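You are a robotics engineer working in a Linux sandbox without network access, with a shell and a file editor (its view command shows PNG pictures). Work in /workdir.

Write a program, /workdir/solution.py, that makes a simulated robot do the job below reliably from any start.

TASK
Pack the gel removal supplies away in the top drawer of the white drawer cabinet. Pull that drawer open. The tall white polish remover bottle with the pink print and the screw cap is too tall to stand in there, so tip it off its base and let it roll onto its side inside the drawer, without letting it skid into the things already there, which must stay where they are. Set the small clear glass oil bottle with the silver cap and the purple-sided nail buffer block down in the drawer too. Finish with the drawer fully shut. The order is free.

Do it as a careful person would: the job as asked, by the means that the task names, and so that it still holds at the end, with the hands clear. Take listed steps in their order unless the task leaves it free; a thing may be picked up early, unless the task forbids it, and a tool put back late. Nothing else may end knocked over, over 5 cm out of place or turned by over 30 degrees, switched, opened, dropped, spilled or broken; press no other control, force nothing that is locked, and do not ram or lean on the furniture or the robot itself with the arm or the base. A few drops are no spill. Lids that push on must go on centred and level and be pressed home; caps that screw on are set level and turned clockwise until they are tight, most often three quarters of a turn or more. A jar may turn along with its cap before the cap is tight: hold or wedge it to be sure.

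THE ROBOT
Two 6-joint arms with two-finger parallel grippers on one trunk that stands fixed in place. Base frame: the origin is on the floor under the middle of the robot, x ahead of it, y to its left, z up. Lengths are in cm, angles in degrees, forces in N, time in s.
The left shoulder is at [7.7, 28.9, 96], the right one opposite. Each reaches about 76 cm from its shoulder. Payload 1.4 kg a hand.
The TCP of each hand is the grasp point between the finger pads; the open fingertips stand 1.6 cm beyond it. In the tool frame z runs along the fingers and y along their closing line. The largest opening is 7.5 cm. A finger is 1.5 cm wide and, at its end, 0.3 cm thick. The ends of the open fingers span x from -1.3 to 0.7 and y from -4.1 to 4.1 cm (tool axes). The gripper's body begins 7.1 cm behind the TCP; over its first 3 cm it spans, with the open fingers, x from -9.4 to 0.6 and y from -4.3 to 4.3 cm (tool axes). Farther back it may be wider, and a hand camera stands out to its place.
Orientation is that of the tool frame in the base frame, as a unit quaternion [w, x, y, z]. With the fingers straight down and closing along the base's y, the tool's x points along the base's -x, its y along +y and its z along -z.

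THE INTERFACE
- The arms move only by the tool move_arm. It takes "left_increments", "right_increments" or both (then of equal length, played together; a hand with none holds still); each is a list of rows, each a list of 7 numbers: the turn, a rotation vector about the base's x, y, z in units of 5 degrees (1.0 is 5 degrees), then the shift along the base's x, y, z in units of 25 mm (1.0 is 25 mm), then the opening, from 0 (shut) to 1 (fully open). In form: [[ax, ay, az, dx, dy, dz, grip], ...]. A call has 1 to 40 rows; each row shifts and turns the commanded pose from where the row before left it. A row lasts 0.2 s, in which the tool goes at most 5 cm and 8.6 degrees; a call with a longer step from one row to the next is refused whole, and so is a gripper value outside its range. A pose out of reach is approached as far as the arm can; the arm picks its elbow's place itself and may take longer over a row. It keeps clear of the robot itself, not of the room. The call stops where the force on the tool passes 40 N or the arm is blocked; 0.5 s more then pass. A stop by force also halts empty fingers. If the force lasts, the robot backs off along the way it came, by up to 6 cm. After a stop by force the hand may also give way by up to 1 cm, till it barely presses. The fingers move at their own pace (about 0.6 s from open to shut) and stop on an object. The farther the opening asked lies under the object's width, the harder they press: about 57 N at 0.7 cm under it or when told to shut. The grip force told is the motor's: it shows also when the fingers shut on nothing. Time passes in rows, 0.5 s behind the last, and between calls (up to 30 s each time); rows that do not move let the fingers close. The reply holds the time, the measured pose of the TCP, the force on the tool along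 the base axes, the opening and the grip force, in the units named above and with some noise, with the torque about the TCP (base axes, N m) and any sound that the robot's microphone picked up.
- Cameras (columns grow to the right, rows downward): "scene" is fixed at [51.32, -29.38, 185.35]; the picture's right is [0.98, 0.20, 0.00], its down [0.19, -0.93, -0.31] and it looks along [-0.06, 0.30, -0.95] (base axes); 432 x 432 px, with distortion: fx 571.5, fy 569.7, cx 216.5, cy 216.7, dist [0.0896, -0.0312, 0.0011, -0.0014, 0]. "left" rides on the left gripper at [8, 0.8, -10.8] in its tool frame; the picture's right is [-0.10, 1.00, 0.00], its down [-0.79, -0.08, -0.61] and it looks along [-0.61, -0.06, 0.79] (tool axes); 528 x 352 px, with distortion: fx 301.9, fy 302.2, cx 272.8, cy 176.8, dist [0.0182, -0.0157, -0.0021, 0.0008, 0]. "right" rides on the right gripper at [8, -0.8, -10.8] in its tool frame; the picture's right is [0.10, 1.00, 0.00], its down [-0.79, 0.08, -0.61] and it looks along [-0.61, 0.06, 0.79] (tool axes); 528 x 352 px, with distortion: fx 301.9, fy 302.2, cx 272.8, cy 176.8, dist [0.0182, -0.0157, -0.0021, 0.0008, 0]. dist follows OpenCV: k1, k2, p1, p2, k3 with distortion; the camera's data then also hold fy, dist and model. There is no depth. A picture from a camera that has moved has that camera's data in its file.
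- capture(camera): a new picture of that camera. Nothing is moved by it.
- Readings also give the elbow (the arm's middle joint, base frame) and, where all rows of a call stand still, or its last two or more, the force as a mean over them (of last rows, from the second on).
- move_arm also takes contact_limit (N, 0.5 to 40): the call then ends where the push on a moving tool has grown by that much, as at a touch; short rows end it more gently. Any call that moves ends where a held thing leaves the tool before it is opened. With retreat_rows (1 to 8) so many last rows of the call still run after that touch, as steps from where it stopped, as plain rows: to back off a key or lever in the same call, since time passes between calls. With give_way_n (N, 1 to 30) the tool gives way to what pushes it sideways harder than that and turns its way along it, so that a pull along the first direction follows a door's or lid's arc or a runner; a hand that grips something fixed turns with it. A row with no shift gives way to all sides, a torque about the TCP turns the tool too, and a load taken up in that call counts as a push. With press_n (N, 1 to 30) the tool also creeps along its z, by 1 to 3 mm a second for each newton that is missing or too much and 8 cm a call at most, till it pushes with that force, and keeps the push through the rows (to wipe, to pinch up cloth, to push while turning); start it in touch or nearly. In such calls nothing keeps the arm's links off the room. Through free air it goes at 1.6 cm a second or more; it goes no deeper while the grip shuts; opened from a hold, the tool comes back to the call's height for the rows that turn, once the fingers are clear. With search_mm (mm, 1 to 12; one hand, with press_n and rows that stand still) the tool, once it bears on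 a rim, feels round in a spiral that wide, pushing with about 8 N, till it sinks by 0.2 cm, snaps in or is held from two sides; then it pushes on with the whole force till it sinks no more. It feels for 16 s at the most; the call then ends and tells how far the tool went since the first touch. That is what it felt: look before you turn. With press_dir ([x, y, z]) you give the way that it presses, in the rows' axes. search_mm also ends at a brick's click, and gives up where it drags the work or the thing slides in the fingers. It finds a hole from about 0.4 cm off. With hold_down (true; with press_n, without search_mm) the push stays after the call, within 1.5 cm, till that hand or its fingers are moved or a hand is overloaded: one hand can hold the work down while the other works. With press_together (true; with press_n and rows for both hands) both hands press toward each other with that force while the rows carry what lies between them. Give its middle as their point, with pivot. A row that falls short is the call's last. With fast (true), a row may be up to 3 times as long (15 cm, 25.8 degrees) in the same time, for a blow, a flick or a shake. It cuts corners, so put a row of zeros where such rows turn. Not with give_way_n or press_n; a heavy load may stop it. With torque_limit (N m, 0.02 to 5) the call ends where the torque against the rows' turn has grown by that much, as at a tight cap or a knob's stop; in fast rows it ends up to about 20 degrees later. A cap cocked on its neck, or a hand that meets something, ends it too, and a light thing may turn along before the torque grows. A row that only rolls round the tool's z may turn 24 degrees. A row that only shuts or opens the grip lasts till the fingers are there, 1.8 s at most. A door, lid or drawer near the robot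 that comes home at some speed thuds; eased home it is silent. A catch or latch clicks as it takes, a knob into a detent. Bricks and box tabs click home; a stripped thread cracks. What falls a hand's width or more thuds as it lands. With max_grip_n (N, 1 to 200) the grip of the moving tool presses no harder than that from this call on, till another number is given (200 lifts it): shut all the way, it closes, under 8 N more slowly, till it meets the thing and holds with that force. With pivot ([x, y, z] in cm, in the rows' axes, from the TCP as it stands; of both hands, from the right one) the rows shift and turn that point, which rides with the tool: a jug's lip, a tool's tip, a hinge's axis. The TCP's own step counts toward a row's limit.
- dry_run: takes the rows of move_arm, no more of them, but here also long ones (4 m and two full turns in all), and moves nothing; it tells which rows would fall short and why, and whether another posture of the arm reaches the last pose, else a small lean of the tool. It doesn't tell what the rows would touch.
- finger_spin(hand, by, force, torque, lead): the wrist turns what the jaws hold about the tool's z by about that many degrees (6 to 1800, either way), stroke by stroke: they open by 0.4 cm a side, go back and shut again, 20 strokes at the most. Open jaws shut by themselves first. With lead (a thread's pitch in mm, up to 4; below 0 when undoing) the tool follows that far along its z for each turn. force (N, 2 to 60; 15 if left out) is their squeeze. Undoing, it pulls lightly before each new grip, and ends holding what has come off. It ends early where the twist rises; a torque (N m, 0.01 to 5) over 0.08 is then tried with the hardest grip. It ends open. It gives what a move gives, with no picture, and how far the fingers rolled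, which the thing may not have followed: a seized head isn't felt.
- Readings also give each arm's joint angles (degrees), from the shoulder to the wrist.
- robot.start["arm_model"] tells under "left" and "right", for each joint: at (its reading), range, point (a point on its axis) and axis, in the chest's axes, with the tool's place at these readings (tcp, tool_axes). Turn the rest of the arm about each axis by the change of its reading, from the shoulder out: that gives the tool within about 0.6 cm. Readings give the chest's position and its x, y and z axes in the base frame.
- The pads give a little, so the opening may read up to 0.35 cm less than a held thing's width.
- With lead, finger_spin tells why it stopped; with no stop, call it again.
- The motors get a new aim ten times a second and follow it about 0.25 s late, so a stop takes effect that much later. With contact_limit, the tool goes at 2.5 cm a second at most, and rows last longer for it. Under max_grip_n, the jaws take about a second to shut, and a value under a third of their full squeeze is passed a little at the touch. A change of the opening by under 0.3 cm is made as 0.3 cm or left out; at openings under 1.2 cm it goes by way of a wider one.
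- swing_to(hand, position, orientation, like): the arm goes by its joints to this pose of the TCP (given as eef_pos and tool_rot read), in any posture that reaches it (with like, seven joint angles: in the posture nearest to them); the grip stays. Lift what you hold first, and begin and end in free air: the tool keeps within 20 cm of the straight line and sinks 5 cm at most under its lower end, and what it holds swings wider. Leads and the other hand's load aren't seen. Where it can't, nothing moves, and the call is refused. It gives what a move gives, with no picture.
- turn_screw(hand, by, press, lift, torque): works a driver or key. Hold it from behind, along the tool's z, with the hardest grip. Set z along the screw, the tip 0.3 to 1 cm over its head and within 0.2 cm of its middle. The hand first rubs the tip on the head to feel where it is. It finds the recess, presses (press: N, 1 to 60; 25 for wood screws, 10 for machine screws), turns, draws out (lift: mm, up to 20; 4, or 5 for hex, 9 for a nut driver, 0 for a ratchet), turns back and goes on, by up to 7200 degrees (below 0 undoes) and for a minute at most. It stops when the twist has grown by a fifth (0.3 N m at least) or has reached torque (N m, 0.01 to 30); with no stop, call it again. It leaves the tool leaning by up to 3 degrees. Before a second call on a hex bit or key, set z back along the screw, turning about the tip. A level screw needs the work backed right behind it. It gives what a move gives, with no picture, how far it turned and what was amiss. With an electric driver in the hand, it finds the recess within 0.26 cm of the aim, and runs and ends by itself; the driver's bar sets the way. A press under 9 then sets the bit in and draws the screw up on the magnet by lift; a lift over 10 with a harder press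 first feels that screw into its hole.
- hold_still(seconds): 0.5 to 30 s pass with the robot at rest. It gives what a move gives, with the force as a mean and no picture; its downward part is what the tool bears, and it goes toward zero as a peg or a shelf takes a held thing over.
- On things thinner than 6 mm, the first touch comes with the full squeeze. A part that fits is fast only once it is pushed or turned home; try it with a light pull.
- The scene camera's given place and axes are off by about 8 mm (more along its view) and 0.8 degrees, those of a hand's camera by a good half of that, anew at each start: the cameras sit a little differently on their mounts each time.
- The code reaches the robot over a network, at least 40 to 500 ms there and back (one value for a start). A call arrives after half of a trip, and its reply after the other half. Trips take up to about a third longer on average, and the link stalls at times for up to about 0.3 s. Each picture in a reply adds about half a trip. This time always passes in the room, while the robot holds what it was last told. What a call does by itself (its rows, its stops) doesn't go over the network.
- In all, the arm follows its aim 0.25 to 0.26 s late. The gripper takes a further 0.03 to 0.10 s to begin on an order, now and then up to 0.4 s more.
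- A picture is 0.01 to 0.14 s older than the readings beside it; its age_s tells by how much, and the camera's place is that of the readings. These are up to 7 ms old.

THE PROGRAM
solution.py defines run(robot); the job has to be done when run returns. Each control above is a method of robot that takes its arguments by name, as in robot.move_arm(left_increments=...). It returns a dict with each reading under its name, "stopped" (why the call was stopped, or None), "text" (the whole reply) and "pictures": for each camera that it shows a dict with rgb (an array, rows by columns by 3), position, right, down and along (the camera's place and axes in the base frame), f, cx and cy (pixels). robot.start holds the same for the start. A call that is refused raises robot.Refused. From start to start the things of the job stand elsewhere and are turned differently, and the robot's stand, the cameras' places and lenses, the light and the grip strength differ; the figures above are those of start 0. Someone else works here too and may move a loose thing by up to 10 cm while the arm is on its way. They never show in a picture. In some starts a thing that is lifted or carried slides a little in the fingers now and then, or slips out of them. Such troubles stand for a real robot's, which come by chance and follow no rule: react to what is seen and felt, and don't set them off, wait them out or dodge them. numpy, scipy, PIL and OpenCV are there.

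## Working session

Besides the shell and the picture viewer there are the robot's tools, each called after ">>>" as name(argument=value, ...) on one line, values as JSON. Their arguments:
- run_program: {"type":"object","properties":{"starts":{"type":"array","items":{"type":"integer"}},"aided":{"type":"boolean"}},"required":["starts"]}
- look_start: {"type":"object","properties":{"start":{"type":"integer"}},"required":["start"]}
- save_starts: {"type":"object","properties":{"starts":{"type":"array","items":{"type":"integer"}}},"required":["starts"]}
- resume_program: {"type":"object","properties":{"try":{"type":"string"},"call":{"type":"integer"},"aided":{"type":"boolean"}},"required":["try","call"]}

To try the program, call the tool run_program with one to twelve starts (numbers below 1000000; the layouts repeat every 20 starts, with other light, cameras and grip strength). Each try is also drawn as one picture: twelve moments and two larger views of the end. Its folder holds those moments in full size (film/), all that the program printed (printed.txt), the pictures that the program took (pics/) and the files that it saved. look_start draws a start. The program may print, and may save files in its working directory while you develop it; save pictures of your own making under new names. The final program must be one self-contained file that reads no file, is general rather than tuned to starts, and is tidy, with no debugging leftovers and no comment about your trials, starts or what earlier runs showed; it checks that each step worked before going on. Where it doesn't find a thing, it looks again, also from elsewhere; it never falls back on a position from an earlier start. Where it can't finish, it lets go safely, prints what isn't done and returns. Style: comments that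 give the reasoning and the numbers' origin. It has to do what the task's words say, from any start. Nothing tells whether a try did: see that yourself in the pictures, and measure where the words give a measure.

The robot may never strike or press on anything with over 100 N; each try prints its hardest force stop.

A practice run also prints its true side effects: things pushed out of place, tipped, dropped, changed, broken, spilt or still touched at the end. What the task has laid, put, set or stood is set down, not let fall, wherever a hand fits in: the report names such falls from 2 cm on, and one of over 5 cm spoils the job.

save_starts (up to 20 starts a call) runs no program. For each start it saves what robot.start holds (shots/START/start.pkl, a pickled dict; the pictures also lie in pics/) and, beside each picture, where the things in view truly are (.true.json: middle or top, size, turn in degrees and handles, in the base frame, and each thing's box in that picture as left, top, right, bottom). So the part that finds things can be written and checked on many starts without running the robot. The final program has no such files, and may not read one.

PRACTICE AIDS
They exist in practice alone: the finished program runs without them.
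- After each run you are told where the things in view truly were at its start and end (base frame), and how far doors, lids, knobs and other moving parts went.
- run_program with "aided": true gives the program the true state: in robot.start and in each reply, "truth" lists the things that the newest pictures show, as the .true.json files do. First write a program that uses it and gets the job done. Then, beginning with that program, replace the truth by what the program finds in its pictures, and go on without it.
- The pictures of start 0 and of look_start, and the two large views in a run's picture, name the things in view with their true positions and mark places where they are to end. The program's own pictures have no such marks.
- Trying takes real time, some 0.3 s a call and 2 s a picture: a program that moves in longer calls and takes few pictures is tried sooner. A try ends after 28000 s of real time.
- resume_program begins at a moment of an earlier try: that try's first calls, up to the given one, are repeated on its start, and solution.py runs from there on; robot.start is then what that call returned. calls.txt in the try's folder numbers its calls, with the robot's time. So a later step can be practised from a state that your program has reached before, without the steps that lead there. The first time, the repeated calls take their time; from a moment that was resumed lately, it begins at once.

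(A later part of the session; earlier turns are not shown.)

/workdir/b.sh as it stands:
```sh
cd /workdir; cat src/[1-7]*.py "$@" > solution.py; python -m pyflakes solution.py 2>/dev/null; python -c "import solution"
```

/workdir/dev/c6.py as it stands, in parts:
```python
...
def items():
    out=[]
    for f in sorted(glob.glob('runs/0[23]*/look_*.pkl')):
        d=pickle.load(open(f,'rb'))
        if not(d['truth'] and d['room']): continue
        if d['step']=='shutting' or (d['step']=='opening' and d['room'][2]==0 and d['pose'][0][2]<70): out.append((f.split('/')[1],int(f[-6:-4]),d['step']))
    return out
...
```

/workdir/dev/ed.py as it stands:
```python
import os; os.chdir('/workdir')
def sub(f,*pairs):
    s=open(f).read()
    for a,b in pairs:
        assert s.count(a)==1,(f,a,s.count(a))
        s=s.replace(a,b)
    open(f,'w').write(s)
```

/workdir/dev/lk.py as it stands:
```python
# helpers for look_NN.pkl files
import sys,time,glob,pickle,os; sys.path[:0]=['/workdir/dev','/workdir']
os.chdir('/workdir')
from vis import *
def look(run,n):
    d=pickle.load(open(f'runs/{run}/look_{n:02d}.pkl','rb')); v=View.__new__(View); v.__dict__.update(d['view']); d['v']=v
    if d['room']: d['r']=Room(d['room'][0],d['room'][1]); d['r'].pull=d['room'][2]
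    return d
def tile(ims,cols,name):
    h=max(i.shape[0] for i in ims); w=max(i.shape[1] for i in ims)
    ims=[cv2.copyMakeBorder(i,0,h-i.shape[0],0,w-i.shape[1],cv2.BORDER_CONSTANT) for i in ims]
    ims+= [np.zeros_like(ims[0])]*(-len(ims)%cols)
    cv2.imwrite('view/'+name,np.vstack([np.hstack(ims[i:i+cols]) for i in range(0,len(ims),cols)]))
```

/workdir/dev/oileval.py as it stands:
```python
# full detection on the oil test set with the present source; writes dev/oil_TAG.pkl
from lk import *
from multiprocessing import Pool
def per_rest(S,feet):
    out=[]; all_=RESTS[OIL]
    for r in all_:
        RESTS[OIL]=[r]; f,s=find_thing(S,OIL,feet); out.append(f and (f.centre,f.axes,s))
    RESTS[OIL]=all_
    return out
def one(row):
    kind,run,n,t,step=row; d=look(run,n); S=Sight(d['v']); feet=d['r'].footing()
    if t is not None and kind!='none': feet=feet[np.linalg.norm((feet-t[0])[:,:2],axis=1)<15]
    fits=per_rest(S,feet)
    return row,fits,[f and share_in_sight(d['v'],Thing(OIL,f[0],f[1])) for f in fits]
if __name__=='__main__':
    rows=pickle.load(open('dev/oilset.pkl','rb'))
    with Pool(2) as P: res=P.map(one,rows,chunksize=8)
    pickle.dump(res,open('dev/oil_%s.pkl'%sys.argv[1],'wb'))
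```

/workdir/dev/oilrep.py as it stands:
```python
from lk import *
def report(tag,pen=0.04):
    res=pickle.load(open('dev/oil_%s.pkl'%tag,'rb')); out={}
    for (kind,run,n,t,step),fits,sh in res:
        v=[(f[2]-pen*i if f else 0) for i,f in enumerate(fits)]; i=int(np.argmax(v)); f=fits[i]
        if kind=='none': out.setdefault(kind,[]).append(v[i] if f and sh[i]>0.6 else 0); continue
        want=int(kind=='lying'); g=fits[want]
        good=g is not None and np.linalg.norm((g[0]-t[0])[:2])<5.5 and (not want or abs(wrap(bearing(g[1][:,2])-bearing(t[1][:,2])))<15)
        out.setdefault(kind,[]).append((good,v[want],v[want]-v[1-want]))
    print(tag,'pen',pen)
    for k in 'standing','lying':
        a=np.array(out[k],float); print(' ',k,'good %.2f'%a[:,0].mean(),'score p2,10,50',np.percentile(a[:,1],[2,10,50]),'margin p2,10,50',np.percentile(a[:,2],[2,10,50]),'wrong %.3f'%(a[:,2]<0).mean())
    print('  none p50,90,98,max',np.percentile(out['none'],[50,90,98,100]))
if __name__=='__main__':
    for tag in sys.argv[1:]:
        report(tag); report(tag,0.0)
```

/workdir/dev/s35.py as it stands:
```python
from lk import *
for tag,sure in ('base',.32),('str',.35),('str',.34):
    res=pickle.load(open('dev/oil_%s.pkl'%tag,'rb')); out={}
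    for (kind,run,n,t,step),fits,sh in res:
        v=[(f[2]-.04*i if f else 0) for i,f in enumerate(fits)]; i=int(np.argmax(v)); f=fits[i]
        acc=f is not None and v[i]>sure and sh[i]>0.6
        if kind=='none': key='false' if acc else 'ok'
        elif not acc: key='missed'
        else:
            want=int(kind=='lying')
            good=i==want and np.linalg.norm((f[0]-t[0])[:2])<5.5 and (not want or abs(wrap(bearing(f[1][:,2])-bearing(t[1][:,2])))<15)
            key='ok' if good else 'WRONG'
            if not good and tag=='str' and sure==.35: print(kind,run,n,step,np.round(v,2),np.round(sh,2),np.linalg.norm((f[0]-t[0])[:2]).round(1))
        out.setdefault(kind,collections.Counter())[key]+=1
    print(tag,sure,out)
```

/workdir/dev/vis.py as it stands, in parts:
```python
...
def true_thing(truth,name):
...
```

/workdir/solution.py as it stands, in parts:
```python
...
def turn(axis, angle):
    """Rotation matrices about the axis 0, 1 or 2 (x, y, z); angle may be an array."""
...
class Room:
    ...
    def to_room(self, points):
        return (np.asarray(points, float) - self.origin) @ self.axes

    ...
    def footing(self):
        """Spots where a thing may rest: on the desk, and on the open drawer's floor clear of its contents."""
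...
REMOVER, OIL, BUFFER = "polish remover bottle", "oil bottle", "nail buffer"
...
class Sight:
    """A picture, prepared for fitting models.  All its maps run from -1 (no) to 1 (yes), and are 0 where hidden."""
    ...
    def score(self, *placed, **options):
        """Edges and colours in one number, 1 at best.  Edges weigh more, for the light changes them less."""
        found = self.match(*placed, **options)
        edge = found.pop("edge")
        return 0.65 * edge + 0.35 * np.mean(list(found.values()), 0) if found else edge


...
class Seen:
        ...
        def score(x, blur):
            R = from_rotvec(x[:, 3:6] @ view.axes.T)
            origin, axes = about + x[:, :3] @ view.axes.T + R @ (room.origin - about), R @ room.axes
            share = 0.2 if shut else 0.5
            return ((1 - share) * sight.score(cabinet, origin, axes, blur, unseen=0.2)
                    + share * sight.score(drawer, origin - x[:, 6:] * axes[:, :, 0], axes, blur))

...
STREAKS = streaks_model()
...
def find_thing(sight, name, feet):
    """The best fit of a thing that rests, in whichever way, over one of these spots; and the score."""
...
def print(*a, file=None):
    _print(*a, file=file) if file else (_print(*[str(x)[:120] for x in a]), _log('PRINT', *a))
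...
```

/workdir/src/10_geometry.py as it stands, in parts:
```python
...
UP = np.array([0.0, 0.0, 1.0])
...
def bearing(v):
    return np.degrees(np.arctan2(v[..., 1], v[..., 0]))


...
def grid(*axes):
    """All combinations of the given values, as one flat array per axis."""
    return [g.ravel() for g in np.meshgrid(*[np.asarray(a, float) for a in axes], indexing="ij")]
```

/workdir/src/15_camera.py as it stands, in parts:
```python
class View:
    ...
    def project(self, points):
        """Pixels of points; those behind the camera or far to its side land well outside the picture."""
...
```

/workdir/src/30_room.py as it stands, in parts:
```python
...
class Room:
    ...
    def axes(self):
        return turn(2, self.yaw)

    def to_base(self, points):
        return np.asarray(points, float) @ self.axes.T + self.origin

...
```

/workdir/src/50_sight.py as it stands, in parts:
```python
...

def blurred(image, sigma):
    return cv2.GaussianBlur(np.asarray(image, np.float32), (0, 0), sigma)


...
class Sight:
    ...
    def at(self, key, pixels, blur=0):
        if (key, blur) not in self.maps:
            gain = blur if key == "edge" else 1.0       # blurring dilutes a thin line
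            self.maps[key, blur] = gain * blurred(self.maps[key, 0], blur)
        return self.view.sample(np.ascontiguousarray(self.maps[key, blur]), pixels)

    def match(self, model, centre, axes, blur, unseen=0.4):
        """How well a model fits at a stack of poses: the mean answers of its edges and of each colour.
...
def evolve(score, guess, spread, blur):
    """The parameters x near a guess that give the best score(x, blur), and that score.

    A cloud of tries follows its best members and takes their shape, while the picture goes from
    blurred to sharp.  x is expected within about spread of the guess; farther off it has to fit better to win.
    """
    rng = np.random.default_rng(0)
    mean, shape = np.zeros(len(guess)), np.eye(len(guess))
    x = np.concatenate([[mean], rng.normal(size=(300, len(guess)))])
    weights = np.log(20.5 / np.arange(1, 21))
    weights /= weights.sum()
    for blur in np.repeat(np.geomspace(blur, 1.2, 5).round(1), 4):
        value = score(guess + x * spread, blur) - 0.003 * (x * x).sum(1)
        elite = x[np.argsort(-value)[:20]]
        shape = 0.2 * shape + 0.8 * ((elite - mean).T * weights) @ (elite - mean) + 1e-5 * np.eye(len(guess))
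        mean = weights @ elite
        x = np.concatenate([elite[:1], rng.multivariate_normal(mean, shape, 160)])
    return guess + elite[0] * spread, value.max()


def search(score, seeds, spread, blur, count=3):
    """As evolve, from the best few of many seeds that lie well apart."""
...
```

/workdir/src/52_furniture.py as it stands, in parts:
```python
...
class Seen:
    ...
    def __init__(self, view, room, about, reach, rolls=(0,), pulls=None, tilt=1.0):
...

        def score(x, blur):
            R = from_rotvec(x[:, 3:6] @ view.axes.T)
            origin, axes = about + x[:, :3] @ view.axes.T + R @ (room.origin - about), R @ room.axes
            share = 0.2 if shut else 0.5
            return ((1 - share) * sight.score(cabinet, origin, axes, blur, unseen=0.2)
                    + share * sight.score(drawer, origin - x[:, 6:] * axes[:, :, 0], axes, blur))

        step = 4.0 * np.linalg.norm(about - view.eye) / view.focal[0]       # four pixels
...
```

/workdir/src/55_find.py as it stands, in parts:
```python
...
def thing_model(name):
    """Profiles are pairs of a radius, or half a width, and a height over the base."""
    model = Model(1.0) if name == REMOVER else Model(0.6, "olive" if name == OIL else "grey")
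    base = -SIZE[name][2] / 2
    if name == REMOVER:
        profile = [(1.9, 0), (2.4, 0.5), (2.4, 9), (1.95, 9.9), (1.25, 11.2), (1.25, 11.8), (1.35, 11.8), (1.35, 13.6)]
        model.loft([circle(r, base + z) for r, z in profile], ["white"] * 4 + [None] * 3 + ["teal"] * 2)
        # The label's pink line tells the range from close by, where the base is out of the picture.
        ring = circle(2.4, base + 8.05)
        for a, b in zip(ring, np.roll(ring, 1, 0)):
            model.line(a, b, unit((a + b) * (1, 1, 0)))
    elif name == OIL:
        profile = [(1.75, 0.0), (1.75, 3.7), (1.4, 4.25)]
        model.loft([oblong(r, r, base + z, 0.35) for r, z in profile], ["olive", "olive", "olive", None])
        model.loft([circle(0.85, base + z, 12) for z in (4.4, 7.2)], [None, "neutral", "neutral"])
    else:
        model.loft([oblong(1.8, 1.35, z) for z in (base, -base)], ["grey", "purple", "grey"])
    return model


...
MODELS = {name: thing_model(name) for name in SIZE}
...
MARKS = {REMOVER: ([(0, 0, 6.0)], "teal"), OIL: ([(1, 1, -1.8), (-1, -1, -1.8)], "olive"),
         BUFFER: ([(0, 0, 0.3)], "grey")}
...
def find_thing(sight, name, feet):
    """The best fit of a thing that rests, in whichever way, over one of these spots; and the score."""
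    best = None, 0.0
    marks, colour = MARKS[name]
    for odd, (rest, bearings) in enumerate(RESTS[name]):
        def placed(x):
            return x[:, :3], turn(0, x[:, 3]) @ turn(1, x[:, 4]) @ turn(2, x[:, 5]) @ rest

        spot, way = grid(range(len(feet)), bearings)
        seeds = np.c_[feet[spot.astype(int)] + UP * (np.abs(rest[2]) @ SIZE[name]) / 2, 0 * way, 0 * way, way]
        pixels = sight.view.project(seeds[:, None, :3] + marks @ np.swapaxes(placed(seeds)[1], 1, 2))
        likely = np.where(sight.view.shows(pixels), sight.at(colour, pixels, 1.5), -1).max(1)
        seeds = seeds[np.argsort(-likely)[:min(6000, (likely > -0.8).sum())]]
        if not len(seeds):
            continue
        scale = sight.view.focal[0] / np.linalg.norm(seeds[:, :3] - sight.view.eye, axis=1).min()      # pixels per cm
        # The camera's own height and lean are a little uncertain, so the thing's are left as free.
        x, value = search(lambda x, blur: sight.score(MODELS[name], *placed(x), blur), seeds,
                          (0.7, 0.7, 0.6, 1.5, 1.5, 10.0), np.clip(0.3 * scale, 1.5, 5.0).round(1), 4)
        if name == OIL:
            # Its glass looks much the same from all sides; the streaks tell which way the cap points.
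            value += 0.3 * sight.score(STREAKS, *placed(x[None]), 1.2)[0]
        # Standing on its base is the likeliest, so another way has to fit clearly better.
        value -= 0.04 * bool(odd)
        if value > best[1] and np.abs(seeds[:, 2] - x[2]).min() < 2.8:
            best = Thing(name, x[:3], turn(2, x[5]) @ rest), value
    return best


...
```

View /workdir/view/a.png

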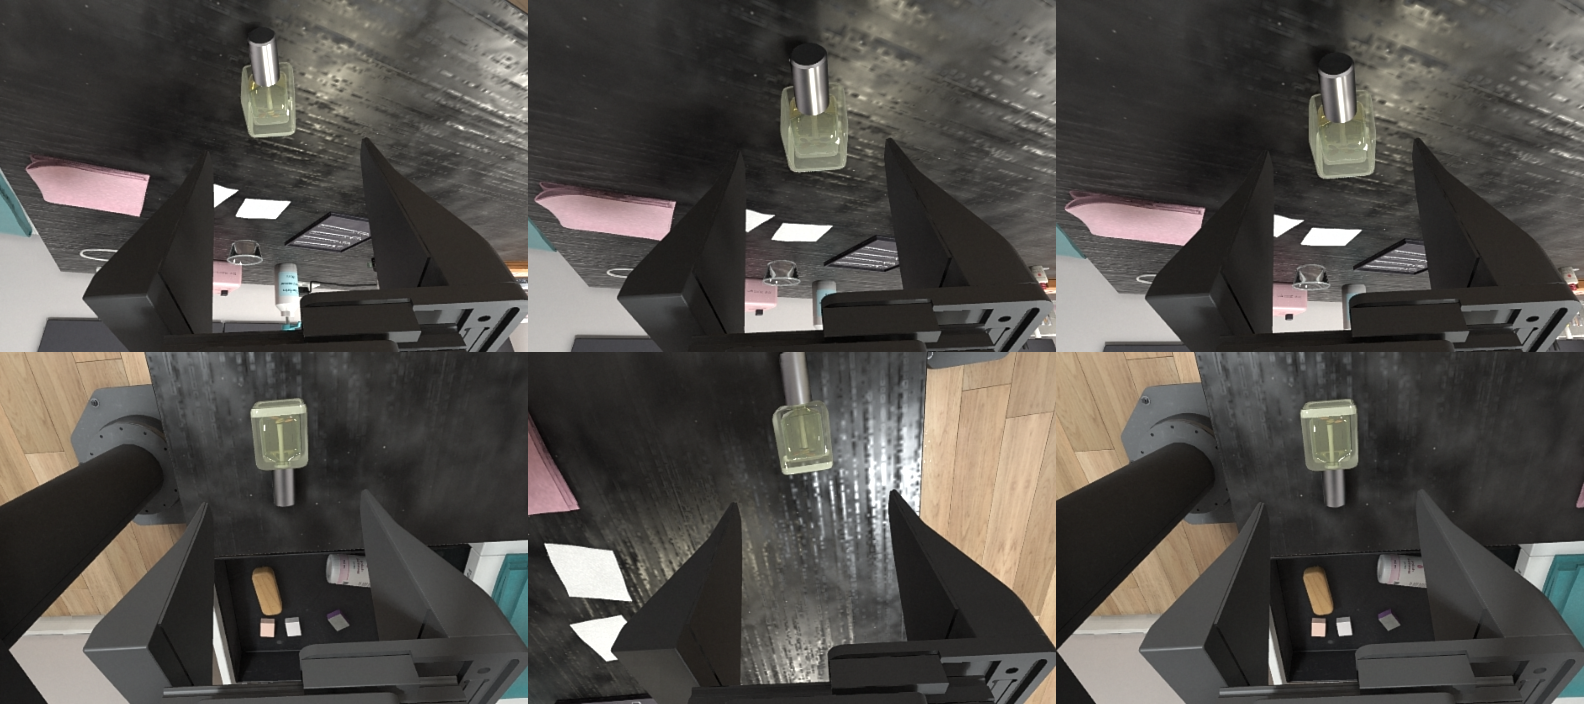

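```bash
cd /workdir; cat dev/oilset.py; cat > dev/s37.py <<'E'
from lk import *
import solution as S_
rows=[]
for n in (19,22,31,32,33,23,24):
    d=look('051_start166',n); v=d['v']; S=Sight(v)
    tr=[t for t in d['truth'] if 'oil bottle' in t['name']] if 'truth' in d else None
    if n==19: print(d.keys())
    feet=d['r'].footing()
    old=S_.evolve; log=[]
    def ev(score,guess,spread,blur):
        r=old(score,guess,spread,blur); log.append((guess,score(guess[None],blur)[0],r)); return r
    S_.evolve=ev
    f,s=S_.find_thing(S,OIL,feet); S_.evolve=old
    print(n,s)
    for g,s0,(x,val) in log:
        rest=np.eye(3) if g[2]>79 else turn(1,90)
        st=S.score(STREAKS,x[None,:3],(turn(0,x[3])@turn(1,x[4])@turn(2,x[5])@rest)[None],1.2)[0]
        print('   seed',d['r'].to_room(g[:3]).round(1),g[5],'%.2f'%s0,'->',d['r'].to_room(x[:3]).round(1),x[3:].round(),'%.2f st %.2f'%(val,st))
E
python dev/s37.py
```

```text
# collects looks for testing the oil's detection: lying, standing, absent
from lk import *
import random
rows=[]
for f in sorted(glob.glob('runs/0[2-9]*/look_*.pkl')):
    run=f.split('/')[1]; n=int(f[-6:-4]) if f[-7]=='_' else int(f[-7:-4])
    if int(run[:3])<24: continue
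    try: d=look(run,n)
    except Exception: continue
    if not d.get('truth') or not d['room'] or d['step'] in('finding the cabinet','shutting'): continue
    v=d['v']
    if not hasattr(v,'clear'): continue
    t=true_thing(d['truth'],OIL)
    if t is not None and t.lying:
        if not any(x['name']=='oil brush cap' for x in d['truth']): continue
        t.centre=t.centre+t.axes[:,2]
    s=0 if t is None else share_in_sight(v,t)
    if t is not None and t.centre[2]<50: continue
    kind='none' if s<0.02 else None if s<0.9 else 'lying' if t.lying else 'standing'
    if kind: rows.append((kind,run,n,None if t is None else (t.centre,t.axes),d['step']))
random.seed(1); random.shuffle(rows)
out=[]
for k,m in ('lying',220),('standing',260),('none',160):
    r=[x for x in rows if x[0]==k]; print(k,len(r),collections.Counter(x[1] for x in r).most_common(4) if k=='lying' else ''); out+=r[:m]
pickle.dump(out,open('dev/oilset.pkl','wb'))
dict_keys(['view', 'room', 'hand', 'pose', 'step', 'truth', 'v', 'r'])
19 0.2143009460787538
   seed [-20.   45.2  79.6] 30.0 0.27 -> [-19.8  45.   79.7] [ 1.  1. 12.] 0.21 st -0.03
   seed [-20.   45.2  79.6] 60.0 0.25 -> [-20.8  44.4  80.4] [-0.  1. 73.] 0.22 st -0.04
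   seed [-20.   45.2  79.6] 0.0 0.25 -> [-19.8  44.9  79.8] [-0. -1.  5.] 0.22 st -0.07
   seed [-16.8  41.2  79.6] 30.0 0.21 -> [-17.   41.4  79.7] [ 2.  2. 35.] 0.18 st -0.09
   seed [-15.2  47.6  77.8] 300.0 0.33 -> [-15.7  47.2  78. ] [  0.  -1. 305.] 0.18 st 0.35
   seed [-23.2  45.2  77.8] 120.0 0.33 -> [-23.6  45.2  78.2] [ -0.  -0. 121.] 0.24 st 0.05
   seed [-19.2  43.6  77.8] 300.0 0.33 -> [-19.4  43.   77.6] [  0.  -0. 295.] 0.22 st 0.00
   seed [-20.8  46.8  77.8] 120.0 0.33 -> [-20.   46.8  77.3] [  1.   1. 108.] 0.22 st -0.00Traceback (most recent call last):
  File "/workdir/dev/s37.py", line 13, in <module>
    f,s=S_.find_thing(S,OIL,feet); S_.evolve=old
        ~~~~~~~~~~~~~^^^^^^^^^^^^
  File "/workdir/solution.py", line 2095, in g
    if after: after(r, time.process_time() - t0, *a, **k)
              ~~~~~^^^^^^^^^^^^^^^^^^^^^^^^^^^^^^^^^^^^^^
  File "/workdir/solution.py", line 2123, in <lambda>
    _wrap(None, 'find_thing', after=lambda r, dt, s, name, feet: r[0] and r[1] > SURE[name] - .12 and _log('  ', name[:3], '%.2f' % r[1], 'ok' if r[1] > SURE[name] else 'no', _rr(r[0].centre), 'h', r[0].height, 'yaw %.0f' % bearing(r[0].axes[:, 2 if r[0].lying else 0]), 'sight %.2f' % share_in_sight(s.view, r[0]), *_err(r[0])))
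                                                                                                                                                                               ~~~^^^^^^^^^^^^^
  File "/workdir/solution.py", line 2089, in _rr
    def _rr(p): return _J['job'].room.to_room(p)
                       ~~^^^^^^^
KeyError: 'job'
```

```bash
cd /workdir; sh b.sh; cat >> dev/s37.py <<'E'
    t=true_thing(d['truth'],OIL)
    if t is None: continue
    t.centre=t.centre+t.axes[:,2]; b=bearing(t.axes[:,2])
    P=lambda x:(x[:,:3],turn(0,x[:,3])@turn(1,x[:,4])@turn(2,x[:,5])@turn(1,90))
    g=np.r_[t.centre,0,0,b]
    for bl in 5.,8.:
        x,val=evolve(lambda x,blur:S.score(MODELS[OIL],*P(x),blur),g,(.7,.7,.6,1.5,1.5,10.),bl)
        print('  TRUE',d['r'].to_room(g[:3]).round(1),round(b),'->',d['r'].to_room(x[:3]).round(1),x[3:].round(),'%.2f st %.2f'%(val,S.score(STREAKS,*P(x[None]),1.2)[0]),'at blur 5: %.2f'%S.score(MODELS[OIL],*P(x[None]),5.)[0],{k:round(float(a[0]),2) for k,a in S.match(MODELS[OIL],*P(x[None]),1.2).items()})
E
python dev/s37.py; grep -n "def footing" -A14 src/30_room.py
```

```text
dict_keys(['view', 'room', 'hand', 'pose', 'step', 'truth', 'v', 'r'])
19 0.2143009460787538
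   seed [-20.   45.2  79.6] 30.0 0.27 -> [-19.8  45.   79.7] [ 1.  1. 12.] 0.21 st -0.03
   seed [-20.   45.2  79.6] 60.0 0.25 -> [-20.8  44.4  80.4] [-0.  1. 73.] 0.22 st -0.04
   seed [-20.   45.2  79.6] 0.0 0.25 -> [-19.8  44.9  79.8] [-0. -1.  5.] 0.22 st -0.07
   seed [-16.8  41.2  79.6] 30.0 0.21 -> [-17.   41.4  79.7] [ 2.  2. 35.] 0.18 st -0.09
   seed [-15.2  47.6  77.8] 300.0 0.33 -> [-15.7  47.2  78. ] [  0.  -1. 305.] 0.18 st 0.35
   seed [-23.2  45.2  77.8] 120.0 0.33 -> [-23.6  45.2  78.2] [ -0.  -0. 121.] 0.24 st 0.05
   seed [-19.2  43.6  77.8] 300.0 0.33 -> [-19.4  43.   77.6] [  0.  -0. 295.] 0.22 st 0.00
   seed [-20.8  46.8  77.8] 120.0 0.33 -> [-20.   46.8  77.3] [  1.   1. 108.] 0.22 st -0.00
  TRUE [-18.2  43.1  77.7] -152 -> [-18.2  43.3  77.6] [   0.    0. -152.] 0.33 st 0.59 at blur 5: 0.40 {'edge': 0.3, 'round it': 0.31, 'olive': 0.05, 'neutral': 0.85}
  TRUE [-18.2  43.1  77.7] -152 -> [-18.2  43.3  77.6] [   0.    0. -152.] 0.34 st 0.59 at blur 5: 0.40 {'edge': 0.3, 'round it': 0.31, 'olive': 0.05, 'neutral': 0.85}
22 0.24129554346355106
   seed [-20.   45.2  79.6] 30.0 0.27 -> [-19.6  45.4  79.2] [ 2.  1. 32.] 0.22 st -0.07
   seed [-20.   45.2  79.6] 60.0 0.25 -> [-20.5  44.5  80.1] [ 0.  0. 76.] 0.21 st -0.02
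   seed [-19.2  45.2  79.6] 0.0 0.24 -> [-19.7  45.1  79.5] [ 1.  1. 11.] 0.22 st -0.04
   seed [-17.6  43.6  79.6] 30.0 0.22 -> [-17.   43.9  79.3] [ 1.  0. 29.] 0.28 st -0.21
   seed [-15.2  47.6  77.8] 300.0 0.35 -> [-16.1  47.   78.4] [  1.  -1. 297.] 0.18 st 0.35
   seed [-23.2  45.2  77.8] 120.0 0.34 -> [-23.1  45.4  77.7] [  1.   0. 120.] 0.26 st 0.07
   seed [-20.8  46.8  77.8] 120.0 0.33 -> [-19.8  47.   77. ] [  2.   1. 109.] 0.22 st 0.01
   seed [-19.2  43.6  77.8] 300.0 0.33 -> [-18.6  43.8  77.3] [  2.   0. 296.] 0.22 st -0.09
  TRUE [-18.2  43.1  77.7] -152 -> [-18.2  43.3  77.7] [   0.    1. -152.] 0.34 st 0.58 at blur 5: 0.40 {'edge': 0.3, 'round it': 0.34, 'olive': 0.04, 'neutral': 0.85}
  TRUE [-18.2  43.1  77.7] -152 -> [-18.1  43.3  77.6] [   0.    0. -152.] 0.34 st 0.58 at blur 5: 0.40 {'edge': 0.3, 'round it': 0.35, 'olive': 0.05, 'neutral': 0.85}
31 0.5171882778437792
   seed [-19.2  34.   79.6] 0.0 0.32 -> [-19.3  33.9  80.1] [ 1.  1. -1.] 0.20 st 0.16
   seed [-20.   30.8  79.6] 60.0 0.30 -> [-19.8  31.3  79.8] [-1. -1. 61.] 0.27 st 0.39
   seed [-20.8  30.8  79.6] 0.0 0.26 -> [-19.9  31.2  79.8] [ -1.  -0. -17.] 0.26 st 0.43
   seed [-18.4  31.6  79.6] 30.0 0.25 -> [-19.   31.3  79.7] [ 0.  1. 38.] 0.24 st 0.44
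   seed [-19.2  32.4  77.8] 270.0 0.54 -> [-19.4  32.1  77.6] [  1.   0. 268.] 0.49 st 0.57
   seed [-19.2  35.6  77.8] 90.0 0.49 -> [-19.2  35.2  77.4] [-2. -0. 87.] 0.50 st 0.20
   seed [-17.6  34.   77.8] 0.0 0.39 -> [-17.9  32.6  75.2] [ 0.  0. -1.] 0.38 st -0.02
   seed [-20.8  34.   77.8] 180.0 0.37 -> [-20.5  33.5  77.6] [  2.   1. 177.] 0.37 st -0.02
  TRUE [-19.1  31.9  77.7] -90 -> [-19.4  32.1  77.5] [  1.   1. -92.] 0.50 st 0.57 at blur 5: 0.63 {'edge': 0.34, 'round it': 0.82, 'olive': 0.71, 'neutral': 0.86}
  TRUE [-19.1  31.9  77.7] -90 -> [-19.4  32.   77.2] [  1.   1. -92.] 0.48 st 0.57 at blur 5: 0.65 {'edge': 0.33, 'round it': 0.78, 'olive': 0.69, 'neutral': 0.86}
32 0.506855810410914
   seed [-20.8  30.   79.6] 0.0 0.29 -> [-20.8  30.1  79.2] [-0.  4. -4.] 0.21 st 0.00
   seed [-19.2  33.2  79.6] 0.0 0.27 -> [-19.1  33.3  79.4] [ 0. -2.  1.] 0.22 st 0.17
   seed [-19.2  36.4  79.6] 0.0 0.24 -> [-18.9  37.2  80.2] [-1.  1. -1.] 0.21 st 0.22
   seed [-20.   29.2  79.6] 30.0 0.22 -> [-20.3  29.7  81.3] [ 1. -1.  1.] 0.18 st 0.11
   seed [-19.2  31.6  77.8] 270.0 0.43 -> [-19.   32.1  77.4] [  2.  -0. 270.] 0.43 st 0.41
   seed [-17.6  33.2  77.8] 0.0 0.40 -> [-17.8  33.4  76.7] [ 1. -1.  0.] 0.36 st -0.06
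   seed [-19.2  34.8  77.8] 90.0 0.40 -> [-19.   35.2  77.4] [ 2. -1. 88.] 0.40 st 0.19
   seed [-20.   33.2  77.8] 180.0 0.38 -> [-20.3  33.4  76.2] [ -0.  -1. 184.] 0.36 st -0.20
  TRUE [-19.1  31.9  77.7] -90 -> [-19.   32.1  77.4] [  3.  -0. -89.] 0.43 st 0.41 at blur 5: 0.57 {'edge': 0.3, 'round it': 0.87, 'olive': 0.31, 'neutral': 0.86}
  TRUE [-19.1  31.9  77.7] -90 -> [-19.   32.1  77.4] [  3.  -0. -90.] 0.43 st 0.41 at blur 5: 0.57 {'edge': 0.31, 'round it': 0.87, 'olive': 0.31, 'neutral': 0.86}
33 0.5134777754162264
   seed [-19.2  34.   79.6] 0.0 0.33 -> [-19.3  34.   79.9] [ 0. -0.  1.] 0.20 st 0.20
   seed [-20.   31.6  79.6] 60.0 0.31 -> [-19.7  31.2  79.4] [-1. -3. 65.] 0.27 st 0.33
   seed [-20.8  30.8  79.6] 0.0 0.26 -> [-19.8  31.1  79.6] [ -1.  -1. -20.] 0.26 st 0.39
   seed [-18.4  31.6  79.6] 30.0 0.25 -> [-18.9  31.5  80.2] [ 1.  1. 31.] 0.24 st 0.37
   seed [-19.2  32.4  77.8] 270.0 0.55 -> [-19.3  32.1  77.5] [  1.   1. 268.] 0.49 st 0.55
   seed [-19.2  35.6  77.8] 90.0 0.50 -> [-19.2  35.2  77.4] [-2. -0. 88.] 0.50 st 0.18
   seed [-17.6  34.   77.8] 0.0 0.41 -> [-17.9  32.6  75.1] [ 0.  0. -3.] 0.38 st -0.03
   seed [-20.8  34.   77.8] 180.0 0.38 -> [-20.5  33.6  77.8] [  2.   1. 177.] 0.37 st -0.02
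  TRUE [-19.1  31.9  77.7] -90 -> [-19.3  32.1  77.5] [  2.   0. -92.] 0.49 st 0.56 at blur 5: 0.63 {'edge': 0.34, 'round it': 0.81, 'olive': 0.69, 'neutral': 0.86}
  TRUE [-19.1  31.9  77.7] -90 -> [-19.3  32.1  77.6] [  1.   1. -92.] 0.49 st 0.55 at blur 5: 0.63 {'edge': 0.34, 'round it': 0.81, 'olive': 0.68, 'neutral': 0.86}
23 0.33958690674093767
   seed [-15.2  45.2  79.6] 60.0 0.20 -> [-15.2  45.   79.5] [ 0. -0. 60.] 0.20 st -0.10
   seed [-15.2  45.2  79.6] 0.0 0.20 -> [-15.   45.   79.4] [ 0.  0. -7.] 0.21 st -0.11
   seed [-20.   47.6  79.6] 0.0 0.18 -> [-20.   47.7  79.5] [-0. -1.  6.] 0.17 st -0.00
   seed [-15.2  45.2  79.6] 30.0 0.17 -> [-15.3  44.8  79.6] [-0.  0. 21.] 0.20 st -0.10
   seed [-18.4  42.8  77.8] 210.0 0.27 -> [-18.   43.   77.5] [ -0.   0. 208.] 0.28 st 0.35
   seed [-15.2  39.6  77.8] 300.0 0.24 -> [-15.7  39.4  78.1] [ -1.  -1. 298.] 0.23 st 0.08
   seed [-15.2  42.8  77.8] 300.0 0.24 -> [-15.2  43.2  77.4] [  0.   0. 303.] 0.26 st 0.09
   seed [-20.8  46.8  77.8] 120.0 0.23 -> [-20.7  46.8  77.9] [  1.   0. 117.] 0.21 st 0.07
  TRUE [-18.2  43.1  77.7] -152 -> [-17.9  43.1  77.3] [  -0.   -0. -152.] 0.28 st 0.36 at blur 5: 0.25 {'edge': 0.19, 'round it': -0.23, 'olive': 0.71, 'neutral': 0.87}
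  TRUE [-18.2  43.1  77.7] -152 -> [-17.9  43.1  77.3] [  -0.   -0. -152.] 0.28 st 0.36 at blur 5: 0.25 {'edge': 0.19, 'round it': -0.23, 'olive': 0.71, 'neutral': 0.87}
24 0.2934047105255768
   seed [-16.8  43.6  79.6] 30.0 0.22 -> [-16.9  43.5  79.7] [-1.  0. 26.] 0.22 st -0.28
   seed [-15.2  22.8  79.6] 0.0 0.19 -> [-15.4  22.8  79.2] [ 1. -0.  2.] 0.20 st -0.06
   seed [-13.6  46.   79.6] 60.0 0.19 -> [-13.6  45.7  79.4] [ 0.  0. 52.] 0.21 st -0.25
   seed [-16.8  40.4  79.6] 0.0 0.19 -> [-16.5  40.5  79.7] [ 1. -0.  5.] 0.20 st -0.09
   seed [-16.8  38.8  77.8] 270.0 0.25 -> [-16.8  38.9  77.8] [  1.  -0. 261.] 0.23 st 0.20
   seed [-15.2  42.8  77.8] 300.0 0.25 -> [-15.   43.1  77.7] [  1.   0. 304.] 0.24 st 0.14
   seed [-15.2  39.6  77.8] 300.0 0.25 -> [-15.3  39.6  77.7] [  1.   0. 295.] 0.24 st 0.16
   seed [-18.4  42.8  77.8] 210.0 0.24 -> [-18.2  42.7  78. ] [ -0.  -1. 208.] 0.25 st 0.27
  TRUE [-18.2  43.1  77.7] -152 -> [-18.1  42.8  77.8] [  -0.   -1. -152.] 0.25 st 0.26 at blur 5: 0.19 {'edge': 0.2, 'round it': -0.25, 'olive': 0.44, 'neutral': 0.85}
  TRUE [-18.2  43.1  77.7] -152 -> [-18.1  42.8  77.8] [   0.   -0. -152.] 0.25 st 0.27 at blur 5: 0.19 {'edge': 0.2, 'round it': -0.26, 'olive': 0.43, 'neutral': 0.85}
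130:    def footing(self):
131-        """Spots where a thing may rest: on the desk, and on the open drawer's floor clear of its contents."""
132-        desk = grid(np.arange(DESK_U, 25, 0.8), np.arange(DESK_V, 78, 0.8), [DESK_Z])
133-        floor = grid(np.arange(INSIDE_U - self.pull + 1, FRONT_U + 2, 0.8), np.arange(-12.8, 13, 0.8), [DRAWER_Z])
134-        feet = self.to_base(np.c_[desk, floor].T)
135-        for box in self.contents:
136-            feet = feet[box.distance(feet) > 0.5]
137-        return feet
138-
139-    def lose(self, name, near=None):
140-        self.things.pop(name, None)
141-        self.missing[name] = near
142-
143-    def note(self, thing):
144-        """Enter a thing as found, resting on the desk or the drawer's floor."""
```

```bash
cd /workdir; python - <<'E'
import sys; sys.path.insert(0,'dev')
from ed import sub
sub('src/55_find.py',
('''        if name == OIL:
            # Its glass looks much the same from all sides; the streaks tell which way the cap points.
            value += 0.3 * sight.score(STREAKS, *placed(x[None]), 1.2)[0]
''',''),
('''        spot, way = grid(range(len(feet)), bearings)
''','''        def score(x, blur):
            # The oil's glass looks much the same from all sides; the streaks tell which way its cap points.
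            streaks = sight.score(STREAKS, *placed(x), blur) if name == OIL else 0.0
            return sight.score(MODELS[name], *placed(x), blur) + 0.3 * streaks

        spot, way = grid(range(len(feet)), bearings)
'''),
('''search(lambda x, blur: sight.score(MODELS[name], *placed(x), blur), seeds,
                          (0.7, 0.7, 0.6, 1.5, 1.5, 10.0), np.clip''','''search(score, seeds, (0.7, 0.7, 0.6, 1.5, 1.5, 10.0), np.clip'''))
E
sh b.sh; python dev/s37.py | grep -v "79\.\|80\." | cut -c1-120 | head -40; cd dev; sed -i 's/(.lying.,220)/("lying",300)/' oilset.py; cp oilset.pkl oilset_old.pkl; OMP_NUM_THREADS=1 OPENBLAS_NUM_THREADS=1 python oileval.py str2; sed -i "s/for tag,sure in .*/for tag,sure in [(t,.35) for t in sys.argv[1:]]:/; s/tag=='str' and sure==.35/tag==sys.argv[-1]/" s35.py; python s35.py str str2; python oilrep.py str2
```

```text
dict_keys(['view', 'room', 'hand', 'pose', 'step', 'truth', 'v', 'r'])
19 0.3023103526369964
   seed [ 8.  65.2 77.8] 270.0 0.88 -> [ 8.  65.1 77.8] [ -0.   1. 256.] 0.34 st 0.56
   seed [11.2 67.6 77.8] 270.0 0.84 -> [10.6 67.2 77. ] [ -0.   0. 259.] 0.33 st 0.56
   seed [ 9.6 66.8 77.8] 240.0 0.82 -> [ 9.4 66.3 77.3] [ -1.   0. 251.] 0.34 st 0.56
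   seed [ 4.8 62.8 77.8] 330.0 0.76 -> [ 4.8 62.6 77.9] [ -0.   0. 332.] 0.30 st 0.42
  TRUE [-18.2  43.1  77.7] -152 -> [-18.2  43.3  77.6] [   0.    0. -152.] 0.33 st 0.59 at blur 5: 0.40 {'edge': 0.3, 'r
  TRUE [-18.2  43.1  77.7] -152 -> [-18.2  43.3  77.6] [   0.    0. -152.] 0.34 st 0.59 at blur 5: 0.40 {'edge': 0.3, 'r
22 0.29584639541215446
   seed [ 7.2 64.4 77.8] 270.0 0.86 -> [ 7.3 64.4 78. ] [  1.   0. 260.] 0.33 st 0.54
   seed [10.4 66.8 77.8] 270.0 0.85 -> [10.3 66.8 77.1] [ -1.   1. 259.] 0.34 st 0.57
   seed [ 8.  66.8 77.8] 270.0 0.83 -> [ 8.9 66.  77.5] [ -0.  -0. 255.] 0.32 st 0.55
   seed [ 4.  63.6 77.8] 270.0 0.76 -> [ 4.9 63.4 78.7] [  1.  -0. 257.] 0.33 st 0.55
  TRUE [-18.2  43.1  77.7] -152 -> [-18.2  43.3  77.7] [   0.    1. -152.] 0.34 st 0.58 at blur 5: 0.40 {'edge': 0.3, 'r
  TRUE [-18.2  43.1  77.7] -152 -> [-18.1  43.3  77.6] [   0.    0. -152.] 0.34 st 0.58 at blur 5: 0.40 {'edge': 0.3, 'r
31 0.6259448301056785
   seed [-19.2  32.4  77.8] 270.0 0.98 -> [-19.4  32.1  77.5] [  1.   0. 268.] 0.67 st 0.57
   seed [-19.2  35.6  77.8] 90.0 0.62 -> [-19.2  35.2  77.3] [-2.  0. 87.] 0.56 st 0.22
  TRUE [-19.1  31.9  77.7] -90 -> [-19.4  32.1  77.5] [  1.   1. -92.] 0.50 st 0.57 at blur 5: 0.63 {'edge': 0.34, 'roun
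  TRUE [-19.1  31.9  77.7] -90 -> [-19.4  32.   77.2] [  1.   1. -92.] 0.48 st 0.57 at blur 5: 0.65 {'edge': 0.33, 'roun
32 0.49448276562855203
   seed [-19.2  32.4  77.8] 270.0 0.71 -> [-19.   32.3  76.8] [  2.   0. 270.] 0.53 st 0.43
   seed [-19.2  35.6  77.8] 90.0 0.52 -> [-19.3  35.1  77.7] [ 3.  1. 97.] 0.43 st 0.20
   seed [-19.2  32.4  77.8] 240.0 0.48 -> [-19.   32.2  77. ] [  2.   0. 270.] 0.51 st 0.42
  TRUE [-19.1  31.9  77.7] -90 -> [-19.   32.1  77.4] [  3.  -0. -89.] 0.43 st 0.41 at blur 5: 0.57 {'edge': 0.3, 'round
  TRUE [-19.1  31.9  77.7] -90 -> [-19.   32.1  77.4] [  3.  -0. -90.] 0.43 st 0.41 at blur 5: 0.57 {'edge': 0.31, 'roun
33 0.6215661635978538
   seed [-19.2  32.4  77.8] 270.0 0.99 -> [-19.3  32.1  77.5] [  1.  -1. 268.] 0.66 st 0.59
   seed [-19.2  35.6  77.8] 90.0 0.62 -> [-19.2  35.2  77.4] [-2. -0. 87.] 0.56 st 0.21
  TRUE [-19.1  31.9  77.7] -90 -> [-19.3  32.1  77.5] [  2.   0. -92.] 0.49 st 0.56 at blur 5: 0.63 {'edge': 0.34, 'roun
  TRUE [-19.1  31.9  77.7] -90 -> [-19.3  32.1  77.6] [  1.   1. -92.] 0.49 st 0.55 at blur 5: 0.63 {'edge': 0.34, 'roun
23 0.3464603640121002
   seed [-9.6 50.8 77.8] 270.0 0.43 -> [-9.5 51.1 77.8] [ -1.   0. 269.] 0.29 st 0.37
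   seed [-18.4  42.8  77.8] 210.0 0.42 -> [-17.9  43.1  77.3] [ -0.   0. 208.] 0.39 st 0.38
   seed [-11.2  47.6  77.8] 270.0 0.42 -> [-10.8  47.5  77.4] [ -1.  -0. 275.] 0.27 st 0.37
   seed [-7.2 54.8 77.8] 270.0 0.39 -> [-7.4 54.4 77.9] [  1.  -0. 266.] 0.25 st 0.41
  TRUE [-18.2  43.1  77.7] -152 -> [-17.9  43.1  77.3] [  -0.   -0. -152.] 0.28 st 0.36 at blur 5: 0.25 {'edge': 0.19, '
  TRUE [-18.2  43.1  77.7] -152 -> [-17.9  43.1  77.3] [  -0.   -0. -152.] 0.28 st 0.36 at blur 5: 0.25 {'edge': 0.19, '
24 0.26184770257256795
   seed [-28.   35.6  77.8] 270.0 0.37 -> [-27.8  36.1  77.8] [ -1.   0. 264.] 0.30 st 0.31
str 0.35 {'lying': Counter({'ok': 167, 'missed': 13, 'WRONG': 6}), 'standing': Counter({'ok': 236, 'missed': 23, 'WRONG': 1}), 'none': Counter({'ok': 160})}
lying 048_start143 50 oil bottle [0.3  0.37] [1. 1.] 5.2
lying 050_start167 22 nail buffer [0.39 0.39] [1. 1.] 3.3
lying 048_start143 44 oil bottle [0.33 0.44] [1. 1.] 5.5
lying 048_start143 63 oil bottle [0.26 0.39] [1. 1.] 1.1
lying 048_start143 36 oil bottle [0.25 0.4 ] [0.64 1.  ] 5.1
lying 050_start169 42 nail buffer [0.27 0.5 ] [1. 1.] 2.3
lying 024_start22 26 oil bottle [0.36 0.41] [1. 1.] 5.9
standing 038_start103 11 nail buffer [0.51 0.35] [1. 1.] 7.4
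str2 0.35 {'lying': Counter({'ok': 170, 'missed': 9, 'WRONG': 7}), 'standing': Counter({'ok': 236, 'missed': 23, 'WRONG': 1}), 'none': Counter({'ok': 159, 'false': 1})}
str2 pen 0.04
  standing good 0.95 score p2,10,50 [0.17 0.42 0.54] margin p2,10,50 [-0.07  0.09  0.18] wrong 0.050
  lying good 0.94 score p2,10,50 [0.28 0.38 0.48] margin p2,10,50 [0.04 0.13 0.21] wrong 0.005
  none p50,90,98,max [0.23 0.28 0.31 0.35]
str2 pen 0.0
  standing good 0.95 score p2,10,50 [0.17 0.42 0.54] margin p2,10,50 [-0.11  0.05  0.14] wrong 0.065
  lying good 0.94 score p2,10,50 [0.32 0.42 0.52] margin p2,10,50 [0.08 0.17 0.25] wrong 0.000
  none p50,90,98,max [0.26 0.31 0.35 0.36]
```

```bash
cd /workdir; python - <<'E'
import sys; sys.path.insert(0,'dev')
from ed import sub
sub('src/55_find.py',
('''            streaks = sight.score(STREAKS, *placed(x), blur) if name == OIL else 0.0
''','''            # They count only in the sharp picture: blurred, the desk's grain passes for them.
            streaks = sight.score(STREAKS, *placed(x), blur) if name == OIL and blur <= SHARP else 0.0
'''))
sub('src/50_sight.py',('np.geomspace(blur, 1.2, 5)','np.geomspace(blur, SHARP, 5)'),
('''

def blurred(''','''
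SHARP = 1.2     # pixels; the least blur under which a fit is judged


def blurred('''))
E
sh b.sh; cat > dev/s38.py <<'E'
from lk import *
for n in (19,22):
    d=look('051_start166',n); v=d['v']; S=Sight(v); feet=d['r'].footing()
    c=d['r'].to_base([-18.2,43.3,77.75]); feet=feet[np.linalg.norm((feet-c)[:,:2],axis=1)<1]
    for b in 195,210,225:
        R=turn(2,b)@turn(1,90); C=feet+1.75*UP
        px=v.project(C[:,None]+np.array(MARKS[OIL][0])@R.T)
        print(n,b,np.round(S.score(MODELS[OIL],C,np.repeat(R[None],len(C),0),5.),2),np.round(S.at('olive',px,1.5).max(1),2))
im=np.hstack([v.rgb[...,::-1],cv2.cvtColor(np.uint8(127+127*S.maps['olive',0]),cv2.COLOR_GRAY2BGR)])
cv2.imwrite('view/a.png',im)
E
python dev/s38.py; head -12 src/50_sight.py
```

```text
19 195 [0.15 0.22 0.12 0.17] [0.81 1.   0.22 0.72]
19 210 [0.31 0.26 0.16 0.25] [1.   1.   0.46 0.99]
19 225 [0.22 0.15 0.27 0.19] [1.   1.   0.98 0.91]
22 195 [0.15 0.22 0.12 0.17] [0.87 1.   0.53 0.66]
22 210 [0.32 0.24 0.17 0.24] [1.   1.   0.43 0.99]
22 225 [0.22 0.14 0.28 0.18] [1.   1.   0.99 0.95]
# --------------------------------------------------------------------------
# Seeing.  Furniture and things are found by moving a model of them until its
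# outline lies on the picture's edges and its faces on the right colours.
# --------------------------------------------------------------------------

SHARP = 1.2     # pixels; the least blur under which a fit is judged


def blurred(image, sigma):
    return cv2.GaussianBlur(np.asarray(image, np.float32), (0, 0), sigma)
```

View /workdir/view/a.png

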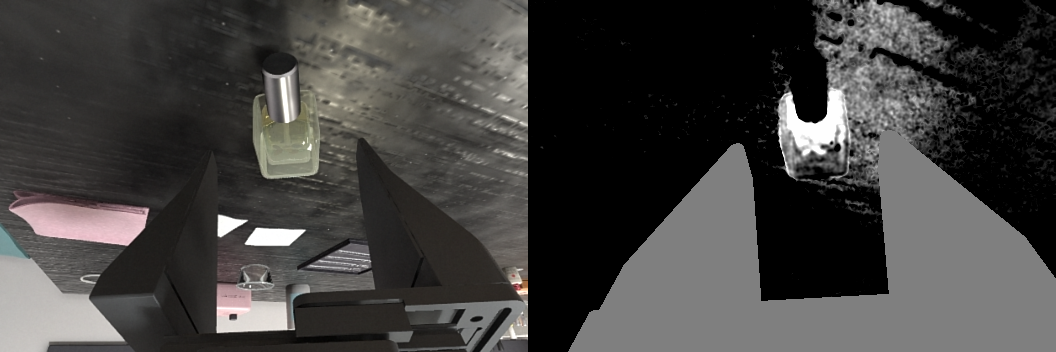

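```bash
cd /workdir; sed -i 's/np.clip(0.3 \* scale, 1.5, 5.0).round(1), 4)/np.clip(0.3 * scale, 1.5, 5.0).round(1), 7)/' src/55_find.py; sh b.sh; sed -n '/^def find_thing/,/^def share/p' src/55_find.py; python dev/s37.py | grep -v "seed\|TRUE"; cd dev; time OMP_NUM_THREADS=1 OPENBLAS_NUM_THREADS=1 python oileval.py str3;  python s35.py str str3; python oilrep.py str3
```

```text
def find_thing(sight, name, feet):
    """The best fit of a thing that rests, in whichever way, over one of these spots; and the score."""
    best = None, 0.0
    marks, colour = MARKS[name]
    for odd, (rest, bearings) in enumerate(RESTS[name]):
        def placed(x):
            return x[:, :3], turn(0, x[:, 3]) @ turn(1, x[:, 4]) @ turn(2, x[:, 5]) @ rest

        def score(x, blur):
            # The oil's glass looks much the same from all sides; the streaks tell which way its cap points.
            # They count only in the sharp picture: blurred, the desk's grain passes for them.
            streaks = sight.score(STREAKS, *placed(x), blur) if name == OIL and blur <= SHARP else 0.0
            return sight.score(MODELS[name], *placed(x), blur) + 0.3 * streaks

        spot, way = grid(range(len(feet)), bearings)
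        seeds = np.c_[feet[spot.astype(int)] + UP * (np.abs(rest[2]) @ SIZE[name]) / 2, 0 * way, 0 * way, way]
        pixels = sight.view.project(seeds[:, None, :3] + marks @ np.swapaxes(placed(seeds)[1], 1, 2))
        likely = np.where(sight.view.shows(pixels), sight.at(colour, pixels, 1.5), -1).max(1)
        seeds = seeds[np.argsort(-likely)[:min(6000, (likely > -0.8).sum())]]
        if not len(seeds):
            continue
        scale = sight.view.focal[0] / np.linalg.norm(seeds[:, :3] - sight.view.eye, axis=1).min()      # pixels per cm
        # The camera's own height and lean are a little uncertain, so the thing's are left as free.
        x, value = search(score, seeds, (0.7, 0.7, 0.6, 1.5, 1.5, 10.0), np.clip(0.3 * scale, 1.5, 5.0).round(1), 7)
        # Standing on its base is the likeliest, so another way has to fit clearly better.
        value -= 0.04 * bool(odd)
        if value > best[1] and np.abs(seeds[:, 2] - x[2]).min() < 2.8:
            best = Thing(name, x[:3], turn(2, x[5]) @ rest), value
    return best


def share_in_sight(view, thing):
dict_keys(['view', 'room', 'hand', 'pose', 'step', 'truth', 'v', 'r'])
19 0.24463973115362378
22 0.4725132151441846
31 0.626013428467643
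32 0.5083985262956843
33 0.6197030800964078
23 0.345311637363249
24 0.2973574479914987
str 0.35 {'lying': Counter({'ok': 167, 'missed': 13, 'WRONG': 6}), 'standing': Counter({'ok': 236, 'missed': 23, 'WRONG': 1}), 'none': Counter({'ok': 160})}
lying 048_start143 50 oil bottle [0.33 0.39] [1. 1.] 5.6
lying 050_start167 22 nail buffer [0.4 0.4] [1. 1.] 2.4
lying 048_start143 44 oil bottle [0.35 0.44] [1. 1.] 5.3
lying 048_start143 63 oil bottle [0.44 0.4 ] [1. 1.] 4.1
lying 048_start143 36 oil bottle [0.24 0.39] [1. 1.] 5.0
lying 050_start169 42 nail buffer [0.28 0.5 ] [1. 1.] 2.4
lying 024_start22 26 oil bottle [0.36 0.41] [1. 1.] 5.4
str3 0.35 {'lying': Counter({'ok': 171, 'missed': 8, 'WRONG': 7}), 'standing': Counter({'ok': 238, 'missed': 22}), 'none': Counter({'ok': 160})}
str3 pen 0.04
  standing good 0.95 score p2,10,50 [0.14 0.42 0.54] margin p2,10,50 [-0.06  0.09  0.18] wrong 0.054
  lying good 0.95 score p2,10,50 [0.33 0.38 0.48] margin p2,10,50 [0.06 0.13 0.2 ] wrong 0.011
  none p50,90,98,max [0.22 0.27 0.3  0.32]
str3 pen 0.0
  standing good 0.95 score p2,10,50 [0.14 0.42 0.54] margin p2,10,50 [-0.1   0.05  0.14] wrong 0.069
  lying good 0.95 score p2,10,50 [0.37 0.42 0.52] margin p2,10,50 [0.1  0.17 0.24] wrong 0.005
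  none p50,90,98,max [0.24 0.3  0.34 0.36]
real	6m33.275s
user	12m53.551s
sys	0m2.291s
```

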